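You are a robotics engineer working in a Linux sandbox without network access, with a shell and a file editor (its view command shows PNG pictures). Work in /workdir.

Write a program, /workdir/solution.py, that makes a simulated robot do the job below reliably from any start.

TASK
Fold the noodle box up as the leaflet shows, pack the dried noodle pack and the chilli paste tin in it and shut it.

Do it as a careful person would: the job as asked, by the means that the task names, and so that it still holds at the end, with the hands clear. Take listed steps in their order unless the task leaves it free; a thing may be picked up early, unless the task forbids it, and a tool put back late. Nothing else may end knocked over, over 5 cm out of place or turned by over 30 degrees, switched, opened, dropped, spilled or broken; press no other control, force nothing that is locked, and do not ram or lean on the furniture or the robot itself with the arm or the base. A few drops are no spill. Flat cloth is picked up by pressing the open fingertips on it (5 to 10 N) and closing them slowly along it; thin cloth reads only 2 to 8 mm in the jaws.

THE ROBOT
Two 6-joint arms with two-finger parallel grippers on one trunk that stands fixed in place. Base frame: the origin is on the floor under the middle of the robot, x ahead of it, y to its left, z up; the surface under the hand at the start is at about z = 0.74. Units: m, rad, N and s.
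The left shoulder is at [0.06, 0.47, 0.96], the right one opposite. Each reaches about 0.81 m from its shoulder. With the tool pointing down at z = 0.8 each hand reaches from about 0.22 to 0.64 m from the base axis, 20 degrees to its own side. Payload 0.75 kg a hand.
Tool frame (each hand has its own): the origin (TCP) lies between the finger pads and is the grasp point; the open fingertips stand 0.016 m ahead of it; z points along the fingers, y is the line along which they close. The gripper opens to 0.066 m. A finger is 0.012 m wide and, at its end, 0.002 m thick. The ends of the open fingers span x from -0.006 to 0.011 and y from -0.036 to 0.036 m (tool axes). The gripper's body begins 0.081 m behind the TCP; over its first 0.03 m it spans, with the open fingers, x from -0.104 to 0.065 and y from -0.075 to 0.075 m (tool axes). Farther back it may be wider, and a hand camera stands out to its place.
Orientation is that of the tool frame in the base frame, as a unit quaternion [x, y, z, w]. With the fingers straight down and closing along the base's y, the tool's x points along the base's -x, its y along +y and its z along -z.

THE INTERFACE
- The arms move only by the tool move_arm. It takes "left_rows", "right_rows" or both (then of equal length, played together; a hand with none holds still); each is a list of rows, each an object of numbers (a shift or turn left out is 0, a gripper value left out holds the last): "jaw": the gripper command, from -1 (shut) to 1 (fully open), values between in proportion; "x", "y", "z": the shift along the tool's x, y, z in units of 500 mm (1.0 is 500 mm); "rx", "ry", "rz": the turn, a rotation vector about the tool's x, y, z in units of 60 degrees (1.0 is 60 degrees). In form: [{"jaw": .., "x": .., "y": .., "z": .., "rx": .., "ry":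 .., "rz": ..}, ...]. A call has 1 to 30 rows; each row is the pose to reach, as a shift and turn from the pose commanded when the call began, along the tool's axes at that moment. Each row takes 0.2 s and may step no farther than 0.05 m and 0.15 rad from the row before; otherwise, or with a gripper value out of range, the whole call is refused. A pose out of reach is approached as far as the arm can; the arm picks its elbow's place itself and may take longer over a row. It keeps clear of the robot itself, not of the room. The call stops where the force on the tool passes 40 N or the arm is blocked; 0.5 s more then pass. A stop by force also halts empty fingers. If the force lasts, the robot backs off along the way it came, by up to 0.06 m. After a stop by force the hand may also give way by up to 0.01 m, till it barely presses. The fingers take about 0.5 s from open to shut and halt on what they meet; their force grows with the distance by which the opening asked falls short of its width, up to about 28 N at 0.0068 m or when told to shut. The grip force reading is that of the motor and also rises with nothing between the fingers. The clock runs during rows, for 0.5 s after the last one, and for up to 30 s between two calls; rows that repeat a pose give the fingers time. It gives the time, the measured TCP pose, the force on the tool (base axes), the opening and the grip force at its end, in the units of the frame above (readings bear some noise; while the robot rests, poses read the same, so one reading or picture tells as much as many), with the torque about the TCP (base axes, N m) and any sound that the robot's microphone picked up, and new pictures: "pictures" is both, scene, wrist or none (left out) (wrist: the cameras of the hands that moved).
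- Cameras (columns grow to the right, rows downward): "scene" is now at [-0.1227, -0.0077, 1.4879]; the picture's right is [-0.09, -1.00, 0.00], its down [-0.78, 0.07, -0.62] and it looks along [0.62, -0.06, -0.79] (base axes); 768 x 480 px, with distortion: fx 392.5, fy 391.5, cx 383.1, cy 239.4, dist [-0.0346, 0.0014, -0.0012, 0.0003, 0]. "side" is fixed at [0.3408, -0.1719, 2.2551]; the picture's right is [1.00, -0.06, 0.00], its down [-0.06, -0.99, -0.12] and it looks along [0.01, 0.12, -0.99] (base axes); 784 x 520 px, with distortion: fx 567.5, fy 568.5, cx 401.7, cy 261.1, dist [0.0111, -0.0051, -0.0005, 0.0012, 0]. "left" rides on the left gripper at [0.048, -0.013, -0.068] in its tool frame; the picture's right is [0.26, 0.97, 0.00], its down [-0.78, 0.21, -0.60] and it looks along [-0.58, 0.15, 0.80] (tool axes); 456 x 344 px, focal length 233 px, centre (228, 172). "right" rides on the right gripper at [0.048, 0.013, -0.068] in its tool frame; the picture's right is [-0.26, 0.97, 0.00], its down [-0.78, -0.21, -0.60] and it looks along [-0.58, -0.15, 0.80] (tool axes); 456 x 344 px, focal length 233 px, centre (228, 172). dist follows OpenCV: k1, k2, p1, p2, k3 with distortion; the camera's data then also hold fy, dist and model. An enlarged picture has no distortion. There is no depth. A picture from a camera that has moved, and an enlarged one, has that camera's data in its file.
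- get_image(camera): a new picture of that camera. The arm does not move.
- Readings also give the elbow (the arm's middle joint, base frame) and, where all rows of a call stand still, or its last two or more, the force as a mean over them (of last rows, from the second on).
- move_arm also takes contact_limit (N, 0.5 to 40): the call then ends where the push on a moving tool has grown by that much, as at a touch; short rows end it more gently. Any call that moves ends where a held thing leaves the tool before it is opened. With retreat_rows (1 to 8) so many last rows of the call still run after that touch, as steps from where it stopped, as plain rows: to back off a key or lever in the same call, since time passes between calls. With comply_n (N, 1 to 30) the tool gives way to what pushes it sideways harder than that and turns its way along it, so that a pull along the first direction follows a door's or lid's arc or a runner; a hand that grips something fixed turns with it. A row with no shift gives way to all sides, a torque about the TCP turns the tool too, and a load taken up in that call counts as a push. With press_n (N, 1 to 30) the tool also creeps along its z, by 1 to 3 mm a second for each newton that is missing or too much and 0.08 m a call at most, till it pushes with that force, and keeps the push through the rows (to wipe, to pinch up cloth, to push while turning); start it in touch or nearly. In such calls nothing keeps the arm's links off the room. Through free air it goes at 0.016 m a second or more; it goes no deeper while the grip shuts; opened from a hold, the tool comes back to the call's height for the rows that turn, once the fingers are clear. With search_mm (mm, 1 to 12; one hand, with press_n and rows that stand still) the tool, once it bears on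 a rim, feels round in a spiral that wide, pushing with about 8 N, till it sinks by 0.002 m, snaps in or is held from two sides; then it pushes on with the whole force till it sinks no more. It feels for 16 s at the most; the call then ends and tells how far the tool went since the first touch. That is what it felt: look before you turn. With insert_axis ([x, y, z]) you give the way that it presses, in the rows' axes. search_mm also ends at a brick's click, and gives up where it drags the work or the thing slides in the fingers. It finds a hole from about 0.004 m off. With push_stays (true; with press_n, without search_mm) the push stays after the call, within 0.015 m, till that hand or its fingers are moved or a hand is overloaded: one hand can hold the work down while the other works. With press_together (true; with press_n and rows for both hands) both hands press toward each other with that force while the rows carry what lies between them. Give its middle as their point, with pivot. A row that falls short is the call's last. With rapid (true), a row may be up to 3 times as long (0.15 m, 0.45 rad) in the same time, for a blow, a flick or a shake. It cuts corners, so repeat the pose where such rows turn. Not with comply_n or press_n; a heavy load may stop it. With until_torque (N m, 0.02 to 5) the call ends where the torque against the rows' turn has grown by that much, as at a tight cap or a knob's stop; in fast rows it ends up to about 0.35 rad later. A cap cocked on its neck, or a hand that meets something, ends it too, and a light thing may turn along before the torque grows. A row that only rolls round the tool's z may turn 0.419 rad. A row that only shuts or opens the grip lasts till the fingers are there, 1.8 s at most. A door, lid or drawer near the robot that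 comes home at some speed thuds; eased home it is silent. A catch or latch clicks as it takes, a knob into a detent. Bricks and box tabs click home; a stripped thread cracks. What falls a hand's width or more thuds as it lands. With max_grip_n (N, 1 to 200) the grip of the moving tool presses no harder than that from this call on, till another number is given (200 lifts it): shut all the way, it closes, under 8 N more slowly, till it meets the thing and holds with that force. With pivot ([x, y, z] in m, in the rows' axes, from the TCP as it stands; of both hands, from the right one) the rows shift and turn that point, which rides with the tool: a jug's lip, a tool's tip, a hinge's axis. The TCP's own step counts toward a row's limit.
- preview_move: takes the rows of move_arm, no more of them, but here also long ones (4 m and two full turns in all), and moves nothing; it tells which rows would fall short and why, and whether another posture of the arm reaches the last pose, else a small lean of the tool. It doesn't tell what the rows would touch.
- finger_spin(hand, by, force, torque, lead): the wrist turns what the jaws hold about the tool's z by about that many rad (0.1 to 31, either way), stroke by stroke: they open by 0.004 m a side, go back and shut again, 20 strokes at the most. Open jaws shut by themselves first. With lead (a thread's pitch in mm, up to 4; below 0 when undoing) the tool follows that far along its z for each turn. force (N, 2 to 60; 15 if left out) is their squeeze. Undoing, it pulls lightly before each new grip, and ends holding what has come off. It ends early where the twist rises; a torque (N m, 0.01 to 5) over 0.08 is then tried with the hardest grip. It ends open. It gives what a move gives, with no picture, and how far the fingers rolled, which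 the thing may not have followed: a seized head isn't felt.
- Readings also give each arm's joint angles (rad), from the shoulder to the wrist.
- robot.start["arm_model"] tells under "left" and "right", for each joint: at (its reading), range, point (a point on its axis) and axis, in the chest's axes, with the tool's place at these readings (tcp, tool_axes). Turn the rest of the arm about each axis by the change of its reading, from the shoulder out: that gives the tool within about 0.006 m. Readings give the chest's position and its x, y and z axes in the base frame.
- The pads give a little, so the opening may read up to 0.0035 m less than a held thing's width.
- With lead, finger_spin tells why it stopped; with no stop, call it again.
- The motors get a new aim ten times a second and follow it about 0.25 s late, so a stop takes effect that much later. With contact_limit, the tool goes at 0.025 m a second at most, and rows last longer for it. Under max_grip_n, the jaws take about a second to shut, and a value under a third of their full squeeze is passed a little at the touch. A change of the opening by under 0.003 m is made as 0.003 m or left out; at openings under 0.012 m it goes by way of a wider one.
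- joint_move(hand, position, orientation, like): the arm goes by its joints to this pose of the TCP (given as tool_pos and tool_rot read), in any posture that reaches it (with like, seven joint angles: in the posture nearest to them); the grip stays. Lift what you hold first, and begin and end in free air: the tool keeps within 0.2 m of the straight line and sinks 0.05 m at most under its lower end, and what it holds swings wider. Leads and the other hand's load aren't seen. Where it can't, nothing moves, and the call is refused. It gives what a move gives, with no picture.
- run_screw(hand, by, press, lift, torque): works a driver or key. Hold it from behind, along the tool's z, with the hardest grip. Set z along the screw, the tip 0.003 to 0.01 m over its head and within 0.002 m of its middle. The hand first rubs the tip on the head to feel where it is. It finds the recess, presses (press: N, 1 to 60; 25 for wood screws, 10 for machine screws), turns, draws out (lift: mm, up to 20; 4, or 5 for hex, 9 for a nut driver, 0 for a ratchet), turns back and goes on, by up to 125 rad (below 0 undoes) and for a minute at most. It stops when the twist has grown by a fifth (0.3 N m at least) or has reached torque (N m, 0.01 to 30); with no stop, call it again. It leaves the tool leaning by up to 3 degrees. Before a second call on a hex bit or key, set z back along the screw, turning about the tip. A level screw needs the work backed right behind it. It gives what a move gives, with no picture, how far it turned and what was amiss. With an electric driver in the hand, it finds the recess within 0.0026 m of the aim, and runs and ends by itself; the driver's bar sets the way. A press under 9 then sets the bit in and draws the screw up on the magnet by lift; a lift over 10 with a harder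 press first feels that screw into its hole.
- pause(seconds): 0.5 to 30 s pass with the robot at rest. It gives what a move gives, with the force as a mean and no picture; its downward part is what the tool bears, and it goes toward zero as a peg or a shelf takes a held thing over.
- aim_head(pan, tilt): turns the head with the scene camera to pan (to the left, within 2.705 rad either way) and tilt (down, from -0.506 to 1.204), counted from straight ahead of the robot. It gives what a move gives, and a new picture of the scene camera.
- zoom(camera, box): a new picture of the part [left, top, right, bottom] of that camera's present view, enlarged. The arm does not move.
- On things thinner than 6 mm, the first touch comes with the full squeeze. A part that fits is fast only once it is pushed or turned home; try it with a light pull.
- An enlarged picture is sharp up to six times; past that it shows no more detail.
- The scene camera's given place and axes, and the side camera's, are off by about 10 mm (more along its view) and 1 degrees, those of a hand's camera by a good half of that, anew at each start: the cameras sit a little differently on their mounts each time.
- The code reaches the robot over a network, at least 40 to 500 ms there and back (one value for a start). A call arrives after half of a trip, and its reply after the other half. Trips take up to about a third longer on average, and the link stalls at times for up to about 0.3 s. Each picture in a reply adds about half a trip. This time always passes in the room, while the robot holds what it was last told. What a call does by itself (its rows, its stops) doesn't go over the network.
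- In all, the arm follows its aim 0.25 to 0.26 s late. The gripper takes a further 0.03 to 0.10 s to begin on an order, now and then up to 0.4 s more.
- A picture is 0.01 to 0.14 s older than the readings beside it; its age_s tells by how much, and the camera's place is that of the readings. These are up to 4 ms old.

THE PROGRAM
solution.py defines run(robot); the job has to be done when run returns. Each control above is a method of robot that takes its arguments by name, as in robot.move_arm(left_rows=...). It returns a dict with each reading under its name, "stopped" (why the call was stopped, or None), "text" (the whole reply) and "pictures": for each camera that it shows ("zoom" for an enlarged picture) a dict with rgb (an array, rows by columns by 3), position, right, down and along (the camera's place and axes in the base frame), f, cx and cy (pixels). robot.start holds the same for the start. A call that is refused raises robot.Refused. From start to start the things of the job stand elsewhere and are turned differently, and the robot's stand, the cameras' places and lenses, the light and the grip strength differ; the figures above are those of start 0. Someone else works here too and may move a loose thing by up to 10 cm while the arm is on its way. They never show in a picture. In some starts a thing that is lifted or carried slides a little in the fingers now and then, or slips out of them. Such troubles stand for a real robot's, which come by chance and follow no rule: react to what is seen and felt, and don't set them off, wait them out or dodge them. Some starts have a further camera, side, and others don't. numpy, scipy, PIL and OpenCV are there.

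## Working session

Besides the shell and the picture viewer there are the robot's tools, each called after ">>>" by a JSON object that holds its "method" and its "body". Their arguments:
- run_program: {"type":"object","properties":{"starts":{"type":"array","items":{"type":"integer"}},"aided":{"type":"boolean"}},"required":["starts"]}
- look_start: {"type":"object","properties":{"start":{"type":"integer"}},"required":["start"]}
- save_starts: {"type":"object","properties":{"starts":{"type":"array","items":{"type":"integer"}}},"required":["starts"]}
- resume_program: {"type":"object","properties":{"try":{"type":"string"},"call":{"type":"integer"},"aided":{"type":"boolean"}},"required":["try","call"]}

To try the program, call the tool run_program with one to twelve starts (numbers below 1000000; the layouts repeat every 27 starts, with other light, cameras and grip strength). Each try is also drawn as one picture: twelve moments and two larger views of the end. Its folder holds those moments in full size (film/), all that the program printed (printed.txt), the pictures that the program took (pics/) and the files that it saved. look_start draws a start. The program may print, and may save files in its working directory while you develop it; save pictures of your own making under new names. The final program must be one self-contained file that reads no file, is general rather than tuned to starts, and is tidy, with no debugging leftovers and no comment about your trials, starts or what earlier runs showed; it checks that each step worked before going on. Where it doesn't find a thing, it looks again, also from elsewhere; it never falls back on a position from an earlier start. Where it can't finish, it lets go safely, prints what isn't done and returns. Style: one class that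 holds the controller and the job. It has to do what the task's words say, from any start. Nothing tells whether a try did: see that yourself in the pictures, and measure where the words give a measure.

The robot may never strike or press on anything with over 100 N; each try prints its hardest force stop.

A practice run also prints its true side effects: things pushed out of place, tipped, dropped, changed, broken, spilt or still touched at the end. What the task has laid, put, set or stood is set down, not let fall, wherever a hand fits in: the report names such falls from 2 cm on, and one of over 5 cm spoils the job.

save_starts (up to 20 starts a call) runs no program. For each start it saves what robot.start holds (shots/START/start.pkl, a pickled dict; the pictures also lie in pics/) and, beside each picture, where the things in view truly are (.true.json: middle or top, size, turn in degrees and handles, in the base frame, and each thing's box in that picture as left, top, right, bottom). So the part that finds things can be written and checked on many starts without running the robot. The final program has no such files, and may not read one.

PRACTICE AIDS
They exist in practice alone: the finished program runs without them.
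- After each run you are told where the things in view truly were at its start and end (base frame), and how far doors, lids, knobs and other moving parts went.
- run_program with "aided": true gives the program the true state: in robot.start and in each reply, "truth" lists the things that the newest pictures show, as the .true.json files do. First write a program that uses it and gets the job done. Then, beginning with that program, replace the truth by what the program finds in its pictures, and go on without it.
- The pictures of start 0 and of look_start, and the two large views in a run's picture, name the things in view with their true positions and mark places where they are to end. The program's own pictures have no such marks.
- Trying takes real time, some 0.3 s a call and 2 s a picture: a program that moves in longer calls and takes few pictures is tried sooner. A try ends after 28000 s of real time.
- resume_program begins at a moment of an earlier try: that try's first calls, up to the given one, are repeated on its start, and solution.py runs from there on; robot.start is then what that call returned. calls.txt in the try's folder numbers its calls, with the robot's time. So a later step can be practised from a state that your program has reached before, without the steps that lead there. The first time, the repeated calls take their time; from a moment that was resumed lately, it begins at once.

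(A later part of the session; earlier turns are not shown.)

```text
truly, at the start (base frame, m): noodle box middle [0.339, 0.032, 0.741], turned -146.0 degrees; dried noodle pack middle [0.392, 0.463, 0.749], turned -123.0 degrees; noodle box inside top [0.34, 0.029, 0.742], turned -146.0 degrees; chilli paste tin middle [0.333, -0.255, 0.748], turned 66.0 degrees; noodle box right back ear middle [0.274, -0.103, 0.741], turned to 0.0 degrees (shut 90.0, open 0.0); noodle box right side middle [0.237, -0.037, 0.741], turned to 0.0 degrees (shut 90.0, open 0.0); noodle box back wall middle [0.391, -0.046, 0.741], turned to -0.0 degrees (shut 90.0, open 0.0); noodle box right front ear middle [0.189, 0.035, 0.741], turned to -0.0 degrees (shut 90.0, open 0.0); noodle box left front ear middle [0.391, 0.171, 0.741], turned to -0.0 degrees (shut 90.0, open 0.0); noodle box front wall middle [0.287, 0.108, 0.741], turned to -0.0 degrees (shut 90.0, open 0.0); noodle box lid middle [0.442, -0.121, 0.741], turned to 0.0 degrees (shut 90.0, open 0.0); noodle box left side middle [0.44, 0.1, 0.741], turned to 0.0 degrees (shut 90.0, open 0.0); noodle box wall top middle [0.267, 0.137, 0.741], turned to -0.0 degrees (shut 90.0, open 0.0); noodle box inner wall middle [0.248, 0.166, 0.741], turned to -0.0 degrees (shut 90.0, open 0.0); noodle box left back ear middle [0.487, 0.042, 0.741], turned to 0.0 degrees (shut 90.0, open 0.0); noodle box lid tongue middle [0.481, -0.179, 0.741], turned to 0.0 degrees (shut 90.0, open 0.0)
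truly, at the end (base frame, m): noodle box middle [0.41, 0.024, 0.741], turned 180.0 degrees; dried noodle pack middle [0.409, -0.007, 0.751], turned 0.0 degrees; noodle box inside top [0.41, 0.021, 0.742], turned 180.0 degrees; chilli paste tin middle [0.386, 0.05, 0.75], turned -69.0 degrees; noodle box wall top middle [0.41, 0.082, 0.803], turned to 90.5 degrees (shut 90.0, open 0.0); noodle box lid tongue middle [0.41, 0.082, 0.793], turned to 81.7 degrees (shut 90.0, open 0.0); noodle box right front ear middle [0.346, 0.083, 0.772], turned to 90.8 degrees (shut 90.0, open 0.0); noodle box front wall middle [0.41, 0.086, 0.772], turned to 89.1 degrees (shut 90.0, open 0.0); noodle box inner wall middle [0.41, 0.078, 0.772], turned to 90.6 degrees (shut 90.0, open 0.0); noodle box left front ear middle [0.474, 0.082, 0.772], turned to 90.1 degrees (shut 90.0, open 0.0)
truly, parts that move: noodle box right back ear turns from 90 (shut) to 0 (open) degrees: 0 at the start, -0.5 to 145.3 on the way, 90 at the end; noodle box right side turns from 90 (shut) to 0 (open) degrees: 0 at the start, 0 to 145.4 on the way, 89.1 at the end; noodle box back wall turns from 90 (shut) to 0 (open) degrees: -0 at the start, -0.6 to 90.5 on the way, 90.4 at the end; noodle box right front ear turns from 90 (shut) to 0 (open) degrees: -0 at the start, -8.8 to 148.4 on the way, 90.8 at the end; noodle box left front ear turns from 90 (shut) to 0 (open) degrees: -0 at the start, -12.7 to 149.7 on the way, 90.1 at the end; noodle box front wall turns from 90 (shut) to 0 (open) degrees: -0 at the start, -0.1 to 90.4 on the way, 89.1 at the end; noodle box lid turns from 90 (shut) to 0 (open) degrees: 0 at the start, -0.1 to 89.8 on the way, 89.8 at the end; noodle box left side turns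 from 90 (shut) to 0 (open) degrees: 0 at the start, 0 to 147.3 on the way, 89.1 at the end
cal 26 2.8 vs truth [-1.4 -1.7] -0.02
[200] 3 S+=86 S-=88
[246] 5 S+=87 S-=88 F+=87 F-=88 B+=86 B-=89
[288] 6 FW=88 WT=86 IW=95
[314] 7 BW=43 LID=1 TG=67
[378] 9 S-=89 S+=89 F-=90 F+=91 B-=90 B+=90 FW=89 WT=90 IW=91 BW=90 LID=90 TG=82
The box is folded, packed and shut.

start 59: the program ran to its end; ended at 970 s after 367 calls; force stops 0; side effects: none; picture: runs/059_start59/film.png
truly, at the start (base frame, m): noodle box middle [0.371, -0.018, 0.741], turned -40.0 degrees; dried noodle pack middle [0.432, 0.34, 0.749], turned 49.0 degrees; noodle box inside top [0.372, -0.016, 0.742], turned -40.0 degrees; chilli paste tin middle [0.279, -0.37, 0.748], turned -99.0 degrees; noodle box left back ear middle [0.32, 0.122, 0.741], turned to 0.0 degrees (shut 90.0, open 0.0); noodle box inner wall middle [0.266, -0.142, 0.741], turned to -0.0 degrees (shut 90.0, open 0.0); noodle box wall top middle [0.288, -0.116, 0.741], turned to -0.0 degrees (shut 90.0, open 0.0); noodle box front wall middle [0.311, -0.089, 0.741], turned to -0.0 degrees (shut 90.0, open 0.0); noodle box left side middle [0.277, 0.06, 0.741], turned to 0.0 degrees (shut 90.0, open 0.0); noodle box right front ear middle [0.408, -0.163, 0.741], turned to -0.0 degrees (shut 90.0, open 0.0); noodle box back wall middle [0.431, 0.053, 0.741], turned to -0.0 degrees (shut 90.0, open 0.0); noodle box lid middle [0.489, 0.122, 0.741], turned to 0.0 degrees (shut 90.0, open 0.0); noodle box left front ear middle [0.222, -0.006, 0.741], turned to -0.0 degrees (shut 90.0, open 0.0); noodle box right side middle [0.464, -0.097, 0.741], turned to 0.0 degrees (shut 90.0, open 0.0); noodle box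 lid tongue middle [0.535, 0.176, 0.741], turned to 0.0 degrees (shut 90.0, open 0.0); noodle box right back ear middle [0.517, -0.045, 0.741], turned to 0.0 degrees (shut 90.0, open 0.0)
truly, at the end (base frame, m): noodle box middle [0.411, -0.026, 0.741], turned 2.0 degrees; dried noodle pack middle [0.405, 0.008, 0.751], turned -179.0 degrees; noodle box inside top [0.411, -0.023, 0.742], turned 2.0 degrees; chilli paste tin middle [0.384, -0.053, 0.75], turned -39.0 degrees; noodle box wall top middle [0.413, -0.084, 0.803], turned to 92.3 degrees (shut 90.0, open 0.0); noodle box lid tongue middle [0.413, -0.084, 0.793], turned to 81.5 degrees (shut 90.0, open 0.0); noodle box left front ear middle [0.349, -0.087, 0.772], turned to 90.4 degrees (shut 90.0, open 0.0); noodle box front wall middle [0.413, -0.088, 0.772], turned to 89.2 degrees (shut 90.0, open 0.0); noodle box inner wall middle [0.413, -0.08, 0.772], turned to 89.0 degrees (shut 90.0, open 0.0); noodle box right front ear middle [0.477, -0.083, 0.772], turned to 89.5 degrees (shut 90.0, open 0.0)
truly, parts that move: noodle box left back ear turns from 90 (shut) to 0 (open) degrees: 0 at the start, -0.1 to 145.2 on the way, 89.9 at the end; noodle box inner wall turns from 90 (shut) to 0 (open) degrees: -0 at the start, -0.1 to 96.9 on the way, 89 at the end; noodle box wall top turns from 90 (shut) to 0 (open) degrees: -0 at the start, -0 to 101.9 on the way, 92.3 at the end; noodle box front wall turns from 90 (shut) to 0 (open) degrees: -0 at the start, -0.1 to 90.4 on the way, 89.2 at the end; noodle box left side turns from 90 (shut) to 0 (open) degrees: 0 at the start, 0 to 145.9 on the way, 89.2 at the end; noodle box right front ear turns from 90 (shut) to 0 (open) degrees: -0 at the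 start, -17 to 149.7 on the way, 89.5 at the end; noodle box back wall turns from 90 (shut) to 0 (open) degrees: -0 at the start, -0.7 to 90.5 on the way, 90.3 at the end; noodle box lid turns from 90 (shut) to 0 (open) degrees: 0 at the start, -0.1 to 90 on the way, 90 at the end
cal 26 3.4 vs truth [-0.3  2.5] 0.06
[191] 3 S+=87 S-=89
[237] 5 S+=88 S-=89 F+=87 F-=88 B+=86 B-=88
[280] 6 FW=88 WT=88 IW=93
[306] 7 BW=44 LID=1 TG=67
[367] 9 S-=89 S+=89 F-=90 F+=90 B-=90 B+=90 FW=89 WT=92 IW=89 BW=90 LID=90 TG=82
The box is folded, packed and shut.

start 61: the program ran to its end; ended at 969 s after 367 calls; force stops 0; side effects: none; picture: runs/059_start61/film.png
truly, at the start (base frame, m): noodle box middle [0.375, -0.042, 0.741], turned -171.0 degrees; dried noodle pack middle [0.363, 0.346, 0.749], turned 82.0 degrees; noodle box inside top [0.375, -0.045, 0.742], turned -171.0 degrees; chilli paste tin middle [0.397, -0.331, 0.75], turned -90.0 degrees; noodle box inner wall middle [0.35, 0.118, 0.741], turned to -0.0 degrees (shut 90.0, open 0.0); noodle box wall top middle [0.355, 0.084, 0.741], turned to -0.0 degrees (shut 90.0, open 0.0); noodle box front wall middle [0.36, 0.049, 0.741], turned to 0.0 degrees (shut 90.0, open 0.0); noodle box left front ear middle [0.482, 0.062, 0.741], turned to -0.0 degrees (shut 90.0, open 0.0); noodle box left side middle [0.496, -0.023, 0.741], turned to -0.0 degrees (shut 90.0, open 0.0); noodle box lid middle [0.404, -0.224, 0.741], turned to 0.0 degrees (shut 90.0, open 0.0); noodle box right front ear middle [0.241, 0.024, 0.741], turned to -0.0 degrees (shut 90.0, open 0.0); noodle box back wall middle [0.39, -0.134, 0.741], turned to 0.0 degrees (shut 90.0, open 0.0); noodle box lid tongue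 middle [0.415, -0.294, 0.741], turned to -0.0 degrees (shut 90.0, open 0.0); noodle box right back ear middle [0.259, -0.136, 0.741], turned to 0.0 degrees (shut 90.0, open 0.0); noodle box right side middle [0.254, -0.061, 0.741], turned to 0.0 degrees (shut 90.0, open 0.0); noodle box left back ear middle [0.514, -0.096, 0.741], turned to 0.0 degrees (shut 90.0, open 0.0)
truly, at the end (base frame, m): noodle box middle [0.406, 0.018, 0.741], turned 179.0 degrees; dried noodle pack middle [0.405, -0.014, 0.751], turned -3.0 degrees; noodle box inside top [0.406, 0.015, 0.742], turned 179.0 degrees; chilli paste tin middle [0.384, 0.044, 0.75], turned 150.0 degrees; noodle box wall top middle [0.407, 0.076, 0.803], turned to 90.2 degrees (shut 90.0, open 0.0); noodle box lid tongue middle [0.407, 0.076, 0.793], turned to 81.7 degrees (shut 90.0, open 0.0); noodle box right front ear middle [0.343, 0.077, 0.772], turned to 90.8 degrees (shut 90.0, open 0.0); noodle box front wall middle [0.407, 0.08, 0.772], turned to 89.2 degrees (shut 90.0, open 0.0); noodle box inner wall middle [0.407, 0.072, 0.772], turned to 91.1 degrees (shut 90.0, open 0.0); noodle box left front ear middle [0.471, 0.075, 0.772], turned to 90.8 degrees (shut 90.0, open 0.0); noodle box right back ear middle [0.33, -0.04, 0.779], turned to 90.0 degrees (shut 90.0, open 0.0)
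truly, parts that move: noodle box inner wall turns from 90 (shut) to 0 (open) degrees: -0 at the start, -0 to 95.1 on the way, 91.1 at the end; noodle box wall top turns from 90 (shut) to 0 (open) degrees: -0 at the start, -0.1 to 102.2 on the way, 90.2 at the end; noodle box front wall turns from 90 (shut) to 0 (open) degrees: 0 at the start, -0.1 to 90.5 on the way, 89.2 at the end; noodle box left front ear turns from 90 (shut) to 0 (open) degrees: -0 at the start, -11.6 to 148.8 on the way, 90.8 at the end; noodle box left side turns from 90 (shut) to 0 (open) degrees: -0 at the start, -0 to 146.8 on the way, 89 at the end; noodle box lid turns from 90 (shut) to 0 (open) degrees: 0 at the start, -0.1 to 89.8 on the way, 89.8 at the end; noodle box right front ear turns from 90 (shut) to 0 (open) degrees: -0 at the start, -9.4 to 149 on the way, 90.8 at the end; noodle box back wall turns from 90 (shut) to 0 (open) degrees: 0 at the start, -0.6 to 90.5 on the way, 90.4 at the end
cal 26 2.8 vs truth [2.5 1.5] 0.33
[187] 3 S+=87 S-=87
[233] 5 S+=87 S-=88 F+=88 F-=86 B+=86 B-=89
[277] 6 FW=87 WT=87 IW=94
[303] 7 BW=43 LID=1 TG=67
[367] 9 S-=89 S+=89 F-=91 F+=91 B-=90 B+=90 FW=89 WT=90 IW=91 BW=90 LID=90 TG=82
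The box is folded, packed and shut.

start 63: the program ran to its end; ended at 850 s after 367 calls; force stops 0; side effects: none; picture: runs/059_start63/film.png
truly, at the start (base frame, m): noodle box middle [0.455, 0.039, 0.741], turned 180.0 degrees; dried noodle pack middle [0.473, 0.302, 0.749], turned -168.0 degrees; noodle box inside top [0.455, 0.036, 0.742], turned 180.0 degrees; chilli paste tin middle [0.54, -0.267, 0.748], turned -127.0 degrees; noodle box right front ear middle [0.333, 0.126, 0.741], turned to -0.0 degrees (shut 90.0, open 0.0); noodle box inner wall middle [0.456, 0.201, 0.741], turned to -0.0 degrees (shut 90.0, open 0.0); noodle box wall top middle [0.455, 0.166, 0.741], turned to -0.0 degrees (shut 90.0, open 0.0); noodle box front wall middle [0.455, 0.131, 0.741], turned to -0.0 degrees (shut 90.0, open 0.0); noodle box right side middle [0.332, 0.039, 0.741], turned to 0.0 degrees (shut 90.0, open 0.0); noodle box right back ear middle [0.325, -0.035, 0.741], turned to 0.0 degrees (shut 90.0, open 0.0); noodle box lid middle [0.453, -0.145, 0.741], turned to 0.0 degrees (shut 90.0, open 0.0); noodle box back wall middle [0.454, -0.055, 0.741], turned to -0.0 degrees (shut 90.0, open 0.0); noodle box lid tongue middle [0.453, -0.216, 0.741], turned to 0.0 degrees (shut 90.0, open 0.0); noodle box left front ear middle [0.577, 0.124, 0.741], turned to -0.0 degrees (shut 90.0, open 0.0); noodle box left side middle [0.577, 0.038, 0.741], turned to 0.0 degrees (shut 90.0, open 0.0); noodle box left back ear middle [0.583, -0.037, 0.741], turned to 0.0 degrees (shut 90.0, open 0.0)
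truly, at the end (base frame, m): noodle box middle [0.408, 0.015, 0.741], turned 179.0 degrees; dried noodle pack middle [0.404, -0.018, 0.751], turned -2.0 degrees; noodle box inside top [0.408, 0.012, 0.742], turned 179.0 degrees; chilli paste tin middle [0.384, 0.04, 0.75], turned 113.0 degrees; noodle box wall top middle [0.409, 0.073, 0.803], turned to 90.1 degrees (shut 90.0, open 0.0); noodle box lid tongue middle [0.409, 0.073, 0.793], turned to 81.7 degrees (shut 90.0, open 0.0); noodle box right front ear middle [0.345, 0.075, 0.772], turned to 91.4 degrees (shut 90.0, open 0.0); noodle box front wall middle [0.409, 0.076, 0.772], turned to 89.1 degrees (shut 90.0, open 0.0); noodle box inner wall middle [0.409, 0.069, 0.772], turned to 91.1 degrees (shut 90.0, open 0.0); noodle box left front ear middle [0.473, 0.072, 0.772], turned to 90.6 degrees (shut 90.0, open 0.0)
truly, parts that move: noodle box right front ear turns from 90 (shut) to 0 (open) degrees: -0 at the start, -8.4 to 149.4 on the way, 91.4 at the end; noodle box inner wall turns from 90 (shut) to 0 (open) degrees: -0 at the start, -0 to 96.5 on the way, 91.1 at the end; noodle box wall top turns from 90 (shut) to 0 (open) degrees: -0 at the start, -0 to 102.2 on the way, 90.1 at the end; noodle box front wall turns from 90 (shut) to 0 (open) degrees: -0 at the start, -0.3 to 90.4 on the way, 89.1 at the end; noodle box right side turns from 90 (shut) to 0 (open) degrees: 0 at the start, 0 to 145.1 on the way, 89 at the end; noodle box right back ear turns from 90 (shut) to 0 (open) degrees: 0 at the start, -0.7 to 144 on the way, 90 at the end; noodle box lid turns from 90 (shut) to 0 (open) degrees: 0 at the start, -0.1 to 89.8 on the way, 89.8 at the end; noodle box back wall turns from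 90 (shut) to 0 (open) degrees: -0 at the start, -0.6 to 90.5 on the way, 90.4 at the end
cal 26 1.7 vs truth [0.7 5. ] 0.46
[181] 3 S+=86 S-=88
[231] 5 S+=87 S-=88 F+=88 F-=88 B+=85 B-=87
[275] 6 FW=87 WT=88 IW=93
[301] 7 BW=43 LID=1 TG=68
[367] 9 S-=89 S+=89 F-=91 F+=91 B-=90 B+=90 FW=89 WT=90 IW=91 BW=90 LID=90 TG=82
The box is folded, packed and shut.

start 70: the program ran to its end; ended at 890 s after 349 calls; force stops 0; side effects: none; picture: runs/059_start70/film.png
truly, at the start (base frame, m): noodle box middle [0.449, -0.014, 0.741], turned -177.0 degrees; dried noodle pack middle [0.525, 0.363, 0.749], turned -138.0 degrees; noodle box inside top [0.449, -0.016, 0.742], turned -177.0 degrees; chilli paste tin middle [0.473, -0.365, 0.748], turned 9.0 degrees; noodle box lid middle [0.458, -0.198, 0.741], turned to 0.0 degrees (shut 90.0, open 0.0); noodle box inner wall middle [0.441, 0.148, 0.741], turned to -0.0 degrees (shut 90.0, open 0.0); noodle box right back ear middle [0.324, -0.095, 0.741], turned to 0.0 degrees (shut 90.0, open 0.0); noodle box back wall middle [0.454, -0.107, 0.741], turned to -0.0 degrees (shut 90.0, open 0.0); noodle box wall top middle [0.443, 0.113, 0.741], turned to -0.0 degrees (shut 90.0, open 0.0); noodle box lid tongue middle [0.462, -0.268, 0.741], turned to 0.0 degrees (shut 90.0, open 0.0); noodle box right front ear middle [0.323, 0.066, 0.741], turned to -0.0 degrees (shut 90.0, open 0.0); noodle box front wall middle [0.444, 0.078, 0.741], turned to -0.0 degrees (shut 90.0, open 0.0); noodle box right side middle [0.327, -0.02, 0.741], turned to -0.0 degrees (shut 90.0, open 0.0); noodle box left back ear middle [0.581, -0.082, 0.741], turned to 0.0 degrees (shut 90.0, open 0.0); noodle box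 left front ear middle [0.566, 0.079, 0.741], turned to -0.0 degrees (shut 90.0, open 0.0); noodle box left side middle [0.571, -0.008, 0.741], turned to 0.0 degrees (shut 90.0, open 0.0)
truly, at the end (base frame, m): noodle box middle [0.416, 0.024, 0.741], turned -180.0 degrees; dried noodle pack middle [0.418, -0.005, 0.751], turned 180.0 degrees; noodle box inside top [0.416, 0.021, 0.742], turned -180.0 degrees; chilli paste tin middle [0.391, 0.047, 0.75], turned -97.0 degrees; noodle box wall top middle [0.416, 0.082, 0.803], turned to 90.2 degrees (shut 90.0, open 0.0); noodle box lid tongue middle [0.416, 0.082, 0.793], turned to 81.7 degrees (shut 90.0, open 0.0); noodle box right front ear middle [0.351, 0.082, 0.772], turned to 91.6 degrees (shut 90.0, open 0.0); noodle box front wall middle [0.416, 0.086, 0.772], turned to 89.1 degrees (shut 90.0, open 0.0); noodle box inner wall middle [0.416, 0.078, 0.772], turned to 91.0 degrees (shut 90.0, open 0.0); noodle box left front ear middle [0.48, 0.084, 0.772], turned to 89.5 degrees (shut 90.0, open 0.0)
truly, parts that move: noodle box lid turns from 90 (shut) to 0 (open) degrees: 0 at the start, -0.1 to 89.8 on the way, 89.8 at the end; noodle box inner wall turns from 90 (shut) to 0 (open) degrees: -0 at the start, -0.1 to 95.4 on the way, 91 at the end; noodle box right back ear turns from 90 (shut) to 0 (open) degrees: 0 at the start, -2.7 to 147.1 on the way, 90 at the end; noodle box back wall turns from 90 (shut) to 0 (open) degrees: -0 at the start, -0.6 to 90.5 on the way, 90.4 at the end; noodle box wall top turns from 90 (shut) to 0 (open) degrees: -0 at the start, -0 to 101.1 on the way, 90.2 at the end; noodle box lid tongue turns from 90 (shut) to 0 (open) degrees: 0 at the start, 0 to 115.1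 on the way, 81.7 at the end; noodle box right front ear turns from 90 (shut) to 0 (open) degrees: -0 at the start, -7 to 149.1 on the way, 91.6 at the end; noodle box front wall turns from 90 (shut) to 0 (open) degrees: -0 at the start, -0.1 to 90.4 on the way, 89.1 at the end
cal 26 3.7 vs truth [-4.3 -2.1] -0.33
[167] 3 S+=86 S-=89
[216] 5 S+=86 S-=89 F+=88 F-=87 B+=87 B-=87
[260] 6 FW=87 WT=88 IW=93
[286] 7 BW=43 LID=1 TG=67
[349] 9 S-=89 S+=89 F-=90 F+=92 B-=90 B+=90 FW=89 WT=90 IW=91 BW=90 LID=90 TG=82
The box is folded, packed and shut.

start 71: the program ran to its end; ended at 850 s after 360 calls; force stops 0; side effects: none; picture: runs/059_start71/film.png
truly, at the start (base frame, m): noodle box middle [0.35, 0.146, 0.741], turned -164.0 degrees; dried noodle pack middle [0.437, 0.378, 0.749], turned -57.0 degrees; noodle box inside top [0.351, 0.143, 0.742], turned -164.0 degrees; chilli paste tin middle [0.345, -0.393, 0.748], turned -145.0 degrees; noodle box left front ear middle [0.442, 0.263, 0.741], turned to -0.0 degrees (shut 90.0, open 0.0); noodle box inner wall middle [0.304, 0.301, 0.741], turned to -0.0 degrees (shut 90.0, open 0.0); noodle box wall top middle [0.314, 0.268, 0.741], turned to -0.0 degrees (shut 90.0, open 0.0); noodle box front wall middle [0.324, 0.235, 0.741], turned to -0.0 degrees (shut 90.0, open 0.0); noodle box left side middle [0.467, 0.181, 0.741], turned to 0.0 degrees (shut 90.0, open 0.0); noodle box right back ear middle [0.247, 0.038, 0.741], turned to 0.0 degrees (shut 90.0, open 0.0); noodle box lid middle [0.402, -0.03, 0.741], turned to 0.0 degrees (shut 90.0, open 0.0); noodle box lid tongue middle [0.422, -0.098, 0.741], turned to 0.0 degrees (shut 90.0, open 0.0); noodle box back wall middle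 [0.376, 0.056, 0.741], turned to -0.0 degrees (shut 90.0, open 0.0); noodle box left back ear middle [0.495, 0.111, 0.741], turned to 0.0 degrees (shut 90.0, open 0.0); noodle box right side middle [0.233, 0.112, 0.741], turned to 0.0 degrees (shut 90.0, open 0.0); noodle box right front ear middle [0.209, 0.194, 0.741], turned to -0.0 degrees (shut 90.0, open 0.0)
truly, at the end (base frame, m): noodle box middle [0.41, 0.02, 0.741], turned 179.0 degrees; dried noodle pack middle [0.407, -0.012, 0.751], turned 180.0 degrees; noodle box inside top [0.41, 0.017, 0.742], turned 179.0 degrees; chilli paste tin middle [0.386, 0.042, 0.75], turned 110.0 degrees; noodle box wall top middle [0.411, 0.078, 0.803], turned to 92.0 degrees (shut 90.0, open 0.0); noodle box lid tongue middle [0.411, 0.078, 0.793], turned to 81.5 degrees (shut 90.0, open 0.0); noodle box right front ear middle [0.347, 0.08, 0.772], turned to 89.7 degrees (shut 90.0, open 0.0); noodle box front wall middle [0.411, 0.081, 0.772], turned to 89.2 degrees (shut 90.0, open 0.0); noodle box inner wall middle [0.411, 0.074, 0.772], turned to 89.3 degrees (shut 90.0, open 0.0); noodle box left front ear middle [0.475, 0.078, 0.772], turned to 89.5 degrees (shut 90.0, open 0.0); noodle box right back ear middle [0.333, -0.038, 0.779], turned to 89.8 degrees (shut 90.0, open 0.0)
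truly, parts that move: noodle box left front ear turns from 90 (shut) to 0 (open) degrees: -0 at the start, -18.8 to 149.7 on the way, 89.5 at the end; noodle box inner wall turns from 90 (shut) to 0 (open) degrees: -0 at the start, -0.1 to 101.2 on the way, 89.3 at the end; noodle box wall top turns from 90 (shut) to 0 (open) degrees: -0 at the start, -0 to 101.4 on the way, 92 at the end; noodle box front wall turns from 90 (shut) to 0 (open) degrees: -0 at the start, -0.1 to 90.4 on the way, 89.2 at the end; noodle box left side turns from 90 (shut) to 0 (open) degrees: 0 at the start, 0 to 149.5 on the way, 89.4 at the end; noodle box right back ear turns from 90 (shut) to 0 (open) degrees: 0 at the start, 0 to 145.9 on the way, 89.8 at the end; noodle box lid turns from 90 (shut) to 0 (open) degrees: 0 at the start, -0.1 to 90 on the way, 90 at the end; noodle box lid tongue turns from 90 (shut) to 0 (open) degrees: 0 at the start, 0 to 114.9 on the way, 81.5 at the end
cal 26 4.8 vs truth [-2.  1.] 0.5
[181] 3 S+=87 S-=89
[228] 5 S+=87 S-=90 F+=87 F-=88 B+=86 B-=88
[272] 6 FW=89 WT=86 IW=95
[298] 7 BW=44 LID=1 TG=67
[360] 9 S-=89 S+=89 F-=90 F+=90 B-=90 B+=90 FW=89 WT=92 IW=89 BW=90 LID=90 TG=82
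The box is folded, packed and shut.

start 75: the program ran to its end; ended at 862 s after 351 calls; force stops 0; side effects: none; picture: runs/059_start75/film.png
truly, at the start (base frame, m): noodle box middle [0.478, 0.015, 0.741], turned 175.0 degrees; dried noodle pack middle [0.516, 0.361, 0.749], turned -13.0 degrees; noodle box inside top [0.477, 0.012, 0.742], turned 175.0 degrees; chilli paste tin middle [0.478, -0.355, 0.748], turned -119.0 degrees; noodle box right front ear middle [0.364, 0.112, 0.741], turned to -0.0 degrees (shut 90.0, open 0.0); noodle box right back ear middle [0.342, -0.047, 0.741], turned to 0.0 degrees (shut 90.0, open 0.0); noodle box right side middle [0.356, 0.027, 0.741], turned to 0.0 degrees (shut 90.0, open 0.0); noodle box lid middle [0.46, -0.168, 0.741], turned to 0.0 degrees (shut 90.0, open 0.0); noodle box back wall middle [0.469, -0.078, 0.741], turned to -0.0 degrees (shut 90.0, open 0.0); noodle box wall top middle [0.489, 0.142, 0.741], turned to -0.0 degrees (shut 90.0, open 0.0); noodle box front wall middle [0.486, 0.107, 0.741], turned to -0.0 degrees (shut 90.0, open 0.0); noodle box inner wall middle [0.493, 0.176, 0.741], turned to -0.0 degrees (shut 90.0, open 0.0); noodle box lid tongue middle [0.454, -0.239, 0.741], turned to 0.0 degrees (shut 90.0, open 0.0); noodle box left back ear middle [0.599, -0.071, 0.741], turned to 0.0 degrees (shut 90.0, open 0.0); noodle box left front ear middle [0.607, 0.09, 0.741], turned to -0.0 degrees (shut 90.0, open 0.0); noodle box left side middle [0.599, 0.004, 0.741], turned to 0.0 degrees (shut 90.0, open 0.0)
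truly, at the end (base frame, m): noodle box middle [0.42, 0.019, 0.741], turned 180.0 degrees; dried noodle pack middle [0.423, -0.008, 0.751], turned 178.0 degrees; noodle box inside top [0.42, 0.017, 0.742], turned 180.0 degrees; chilli paste tin middle [0.398, 0.043, 0.75], turned 135.0 degrees; noodle box wall top middle [0.42, 0.077, 0.803], turned to 91.1 degrees (shut 90.0, open 0.0); noodle box lid tongue middle [0.42, 0.077, 0.793], turned to 81.6 degrees (shut 90.0, open 0.0); noodle box right front ear middle [0.356, 0.078, 0.772], turned to 91.9 degrees (shut 90.0, open 0.0); noodle box front wall middle [0.42, 0.081, 0.772], turned to 89.2 degrees (shut 90.0, open 0.0); noodle box inner wall middle [0.42, 0.074, 0.772], turned to 90.1 degrees (shut 90.0, open 0.0); noodle box right back ear middle [0.344, -0.039, 0.779], turned to 89.8 degrees (shut 90.0, open 0.0)
truly, parts that move: noodle box right front ear turns from 90 (shut) to 0 (open) degrees: -0 at the start, -6.2 to 149.6 on the way, 91.9 at the end; noodle box right back ear turns from 90 (shut) to 0 (open) degrees: 0 at the start, -0.3 to 143.6 on the way, 89.8 at the end; noodle box right side turns from 90 (shut) to 0 (open) degrees: 0 at the start, 0 to 143.2 on the way, 89.1 at the end; noodle box lid turns from 90 (shut) to 0 (open) degrees: 0 at the start, -0.1 to 89.9 on the way, 89.9 at the end; noodle box back wall turns from 90 (shut) to 0 (open) degrees: -0 at the start, -0.6 to 90.5 on the way, 90.3 at the end; noodle box wall top turns from 90 (shut) to 0 (open) degrees: -0 at the start, -0 to 101.3 on the way, 91.1 at the end; noodle box front wall turns from 90 (shut) to 0 (open) degrees: -0 at the start, -0.1 to 90.4 on the way, 89.2 at the end; noodle box inner wall turns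 from 90 (shut) to 0 (open) degrees: -0 at the start, -0 to 97.2 on the way, 90.1 at the end
cal 26 2.9 vs truth [ 2.5 -2. ] -0.24
[174] 3 S+=85 S-=88
[220] 5 S+=86 S-=88 F+=88 F-=87 B+=84 B-=89
[263] 6 FW=87 WT=89 IW=92
[289] 7 BW=43 LID=1 TG=67
[351] 9 S-=89 S+=89 F-=90 F+=92 B-=90 B+=90 FW=89 WT=91 IW=90 BW=90 LID=90 TG=82
The box is folded, packed and shut.

start 76: the program ran to its end; ended at 831 s after 359 calls; force stops 0; side effects: none; picture: runs/059_start76/film.png
truly, at the start (base frame, m): noodle box middle [0.35, 0.145, 0.741], turned -28.0 degrees; dried noodle pack middle [0.299, 0.369, 0.749], turned -98.0 degrees; noodle box inside top [0.352, 0.148, 0.742], turned -28.0 degrees; chilli paste tin middle [0.358, -0.347, 0.748], turned -77.0 degrees; noodle box inner wall middle [0.274, 0.003, 0.741], turned to -0.0 degrees (shut 90.0, open 0.0); noodle box right front ear middle [0.417, 0.012, 0.741], turned to -0.0 degrees (shut 90.0, open 0.0); noodle box left back ear middle [0.272, 0.272, 0.741], turned to 0.0 degrees (shut 90.0, open 0.0); noodle box lid middle [0.437, 0.308, 0.741], turned to 0.0 degrees (shut 90.0, open 0.0); noodle box wall top middle [0.29, 0.033, 0.741], turned to -0.0 degrees (shut 90.0, open 0.0); noodle box back wall middle [0.394, 0.228, 0.741], turned to -0.0 degrees (shut 90.0, open 0.0); noodle box front wall middle [0.307, 0.064, 0.741], turned to -0.0 degrees (shut 90.0, open 0.0); noodle box lid tongue middle [0.47, 0.37, 0.741], turned to 0.0 degrees (shut 90.0, open 0.0); noodle box left side middle [0.243, 0.203, 0.741], turned to 0.0 degrees (shut 90.0, open 0.0); noodle box right side middle [0.458, 0.088, 0.741], turned to 0.0 degrees (shut 90.0, open 0.0); noodle box right back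 ear middle [0.499, 0.151, 0.741], turned to 0.0 degrees (shut 90.0, open 0.0); noodle box left front ear middle [0.202, 0.127, 0.741], turned to -0.0 degrees (shut 90.0, open 0.0)
truly, at the end (base frame, m): noodle box middle [0.416, -0.024, 0.741], turned 2.0 degrees; dried noodle pack middle [0.411, 0.009, 0.751], turned -179.0 degrees; noodle box inside top [0.416, -0.021, 0.742], turned 2.0 degrees; chilli paste tin middle [0.393, -0.051, 0.75], turned -15.0 degrees; noodle box wall top middle [0.417, -0.082, 0.803], turned to 90.6 degrees (shut 90.0, open 0.0); noodle box lid tongue middle [0.417, -0.082, 0.793], turned to 81.7 degrees (shut 90.0, open 0.0); noodle box left front ear middle [0.353, -0.085, 0.772], turned to 90.1 degrees (shut 90.0, open 0.0); noodle box front wall middle [0.417, -0.086, 0.772], turned to 89.2 degrees (shut 90.0, open 0.0); noodle box inner wall middle [0.417, -0.078, 0.772], turned to 90.6 degrees (shut 90.0, open 0.0); noodle box right front ear middle [0.481, -0.081, 0.772], turned to 90.1 degrees (shut 90.0, open 0.0)
truly, parts that move: noodle box inner wall turns from 90 (shut) to 0 (open) degrees: -0 at the start, -0 to 97.2 on the way, 90.6 at the end; noodle box right front ear turns from 90 (shut) to 0 (open) degrees: -0 at the start, -12.3 to 148.9 on the way, 90.1 at the end; noodle box left back ear turns from 90 (shut) to 0 (open) degrees: 0 at the start, -0.3 to 143.8 on the way, 90 at the end; noodle box lid turns from 90 (shut) to 0 (open) degrees: 0 at the start, -0.1 to 89.8 on the way, 89.8 at the end; noodle box wall top turns from 90 (shut) to 0 (open) degrees: -0 at the start, -0.3 to 102 on the way, 90.6 at the end; noodle box back wall turns from 90 (shut) to 0 (open) degrees: -0 at the start, -0.6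 to 90.5 on the way, 90.4 at the end; noodle box front wall turns from 90 (shut) to 0 (open) degrees: -0 at the start, -0.1 to 90.4 on the way, 89.2 at the end; noodle box lid tongue turns from 90 (shut) to 0 (open) degrees: 0 at the start, 0 to 114.9 on the way, 81.7 at the end
cal 26 1.9 vs truth [-7.   3.2] 0.29
[180] 3 S+=88 S-=87
[226] 5 S+=88 S-=88 F+=88 F-=87 B+=84 B-=88
[270] 6 FW=88 WT=87 IW=94
[296] 7 BW=43 LID=1 TG=67
[359] 9 S-=89 S+=89 F-=90 F+=90 B-=90 B+=90 FW=89 WT=91 IW=91 BW=90 LID=90 TG=82
The box is folded, packed and shut.

start 79: the program ran to its end; ended at 833 s after 346 calls; force stops 0; side effects: none; picture: runs/059_start79/film.png
truly, at the start (base frame, m): noodle box middle [0.381, 0.05, 0.741], turned -159.0 degrees; dried noodle pack middle [0.229, 0.396, 0.749], turned -84.0 degrees; noodle box inside top [0.382, 0.048, 0.742], turned -159.0 degrees; chilli paste tin middle [0.366, -0.386, 0.748], turned -46.0 degrees; noodle box right back ear middle [0.288, -0.066, 0.741], turned to 0.0 degrees (shut 90.0, open 0.0); noodle box back wall middle [0.415, -0.037, 0.741], turned to -0.0 degrees (shut 90.0, open 0.0); noodle box inner wall middle [0.322, 0.201, 0.741], turned to -0.0 degrees (shut 90.0, open 0.0); noodle box left front ear middle [0.463, 0.175, 0.741], turned to -0.0 degrees (shut 90.0, open 0.0); noodle box wall top middle [0.335, 0.169, 0.741], turned to -0.0 degrees (shut 90.0, open 0.0); noodle box right side middle [0.267, 0.006, 0.741], turned to 0.0 degrees (shut 90.0, open 0.0); noodle box lid middle [0.448, -0.121, 0.741], turned to 0.0 degrees (shut 90.0, open 0.0); noodle box front wall middle [0.347, 0.136, 0.741], turned to -0.0 degrees (shut 90.0, open 0.0); noodle box lid tongue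 middle [0.473, -0.187, 0.741], turned to 0.0 degrees (shut 90.0, open 0.0); noodle box left side middle [0.495, 0.095, 0.741], turned to 0.0 degrees (shut 90.0, open 0.0); noodle box right front ear middle [0.236, 0.087, 0.741], turned to -0.0 degrees (shut 90.0, open 0.0); noodle box left back ear middle [0.528, 0.027, 0.741], turned to 0.0 degrees (shut 90.0, open 0.0)
truly, at the end (base frame, m): noodle box middle [0.406, 0.02, 0.741], turned 178.0 degrees; dried noodle pack middle [0.405, -0.013, 0.751], turned 178.0 degrees; noodle box inside top [0.406, 0.017, 0.742], turned 178.0 degrees; chilli paste tin middle [0.383, 0.045, 0.75], turned -154.0 degrees; noodle box wall top middle [0.408, 0.078, 0.803], turned to 90.8 degrees (shut 90.0, open 0.0); noodle box lid tongue middle [0.408, 0.078, 0.793], turned to 81.6 degrees (shut 90.0, open 0.0); noodle box right front ear middle [0.344, 0.081, 0.772], turned to 89.7 degrees (shut 90.0, open 0.0); noodle box front wall middle [0.408, 0.082, 0.772], turned to 89.2 degrees (shut 90.0, open 0.0); noodle box inner wall middle [0.408, 0.074, 0.772], turned to 90.4 degrees (shut 90.0, open 0.0); noodle box left front ear middle [0.472, 0.077, 0.772], turned to 89.6 degrees (shut 90.0, open 0.0); noodle box right back ear middle [0.328, -0.036, 0.779], turned to 89.8 degrees (shut 90.0, open 0.0)
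truly, parts that move: noodle box right back ear turns from 90 (shut) to 0 (open) degrees: 0 at the start, -1.7 to 144.4 on the way, 89.8 at the end; noodle box back wall turns from 90 (shut) to 0 (open) degrees: -0 at the start, -0.6 to 90.5 on the way, 90.3 at the end; noodle box inner wall turns from 90 (shut) to 0 (open) degrees: -0 at the start, -0 to 103.5 on the way, 90.4 at the end; noodle box left front ear turns from 90 (shut) to 0 (open) degrees: -0 at the start, -14.7 to 150 on the way, 89.6 at the end; noodle box wall top turns from 90 (shut) to 0 (open) degrees: -0 at the start, -0 to 101.3 on the way, 90.8 at the end; noodle box right side turns from 90 (shut) to 0 (open) degrees: 0 at the start, 0 to 145.1 on the way, 89.1 at the end; noodle box lid turns from 90 (shut) to 0 (open) degrees: 0 at the start, -0.3 to 89.9 on the way, 89.9 at the end; noodle box front wall turns from 90 (shut) to 0 (open) degrees: -0 at the start, -0.2 to 90.4 on the way, 89.2 at the end
cal 26 2.2 vs truth [ 2.  -1.7] -0.03
[154] 3 S+=86 S-=88
[201] 5 S+=87 S-=89 F+=87 F-=88 B+=85 B-=87
[248] 6 FW=89 WT=86 IW=95
[281] 7 BW=43 LID=2 TG=68
[346] 9 S-=89 S+=89 F-=90 F+=90 B-=90 B+=90 FW=89 WT=91 IW=90 BW=90 LID=90 TG=82
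The box is folded, packed and shut.
```

```bash
cd /workdir; cp -r src dev/src_059; for d in runs/059_start*; do echo "== ${d#*start} prise:$(grep -c 'OBS lift_near' $d/log.txt) far:$(grep -c 'OBS lift_far' $d/log.txt) sides:$(grep -c 'OBS raise_side' $d/log.txt) ears:$(grep -c 'OBS fold_ears' $d/log.txt) front:$(grep -c 'OBS fold_front' $d/log.txt) lid:$(grep -c 'OBS raise_lid' $d/log.txt) bring:$(grep -c 'OBS bring_to' $d/log.txt) close:$(grep -c '] close' $d/log.txt) tilts: $(grep -o '^\[[0-9]*\] [a-z_]*:[0-9]*.*tilt [0-9.]*' $d/log.txt | grep -v 'get_under\|lift_far' | sed 's/\] \([a-z_]*\).*tilt /]\1:/' | tr '\n' ' ') minq $(grep -o 'q0\.[0-9]*' $d/log.txt | sort | head -2 | tr '\n' ' ')"; done; cat runs/059_start*/log.txt | grep TXT | sed 's/ *TXT [0-9]* //; s/[0-9.]\+/N/g' | sort | uniq -c | sort -rn | head -20 | cut -c1-220
```

```text
== 54 prise:1 far:1 sides:2 ears:4 front:2 lid:2 bring:4 close:4 tilts: [145]let_up:33 [275]raise_back:1 [277]raise_back:1 [278]rest:1  minq q0.89 q0.89 
== 55 prise:1 far:1 sides:2 ears:4 front:2 lid:2 bring:3 close:6 tilts: [151]let_up:32 [279]raise_back:1 [281]raise_back:1 [282]rest:1  minq q0.82 q0.86 
== 56 prise:1 far:1 sides:2 ears:4 front:2 lid:2 bring:3 close:7 tilts: [149]let_up:33 [239]raise_front:1 [279]raise_back:1 [281]raise_back:1 [282]rest:1  minq q0.84 q0.86 
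== 57 prise:2 far:1 sides:2 ears:4 front:2 lid:2 bring:5 close:7 tilts: [174]let_up:32 [270]raise_front:1 [307]raise_back:1 [309]raise_back:1 [310]rest:1  minq q0.85 q0.88 
== 59 prise:2 far:1 sides:2 ears:4 front:2 lid:2 bring:4 close:7 tilts: [172]let_up:33 [299]raise_back:1 [301]raise_back:1 [302]rest:1  minq q0.88 q0.91 
== 61 prise:1 far:1 sides:2 ears:4 front:2 lid:2 bring:4 close:9 tilts: [169]let_up:33 [257]raise_front:2 [296]raise_back:1 [298]raise_back:1 [299]rest:1  minq q0.84 q0.84 
== 63 prise:1 far:1 sides:2 ears:4 front:2 lid:2 bring:3 close:11 tilts: [163]let_up:32 [294]raise_back:1 [296]raise_back:1 [297]rest:1  minq q0.85 q0.86 
== 70 prise:1 far:1 sides:2 ears:4 front:2 lid:2 bring:3 close:7 tilts: [149]let_up:32 [279]raise_back:1 [281]raise_back:1 [282]rest:1  minq q0.81 q0.91 
== 71 prise:2 far:1 sides:2 ears:4 front:2 lid:2 bring:3 close:6 tilts: [162]let_up:32 [291]raise_back:1 [293]raise_back:1 [294]rest:1  minq q0.80 q0.81 
== 75 prise:1 far:1 sides:2 ears:4 front:2 lid:2 bring:4 close:6 tilts: [148]let_up:33 [282]raise_back:1 [284]raise_back:1 [285]rest:1  minq q0.83 q0.87 
== 76 prise:1 far:1 sides:2 ears:4 front:2 lid:2 bring:4 close:7 tilts: [162]let_up:32 [289]raise_back:1 [291]raise_back:1  minq q0.86 q0.86 
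== 79 prise:1 far:1 sides:2 ears:4 front:2 lid:2 bring:4 close:4 tilts: [136]let_up:33 [274]raise_back:1 [276]raise_back:1 [277]rest:1  minq q0.85 q0.88 
     14 stopped in row N (left hand): the held thing left the tool; the commanded pose is now the measured one
     12 heard: click, click
      8 stopped in row N (right hand): the held thing left the tool; the commanded pose is now the measured one
```

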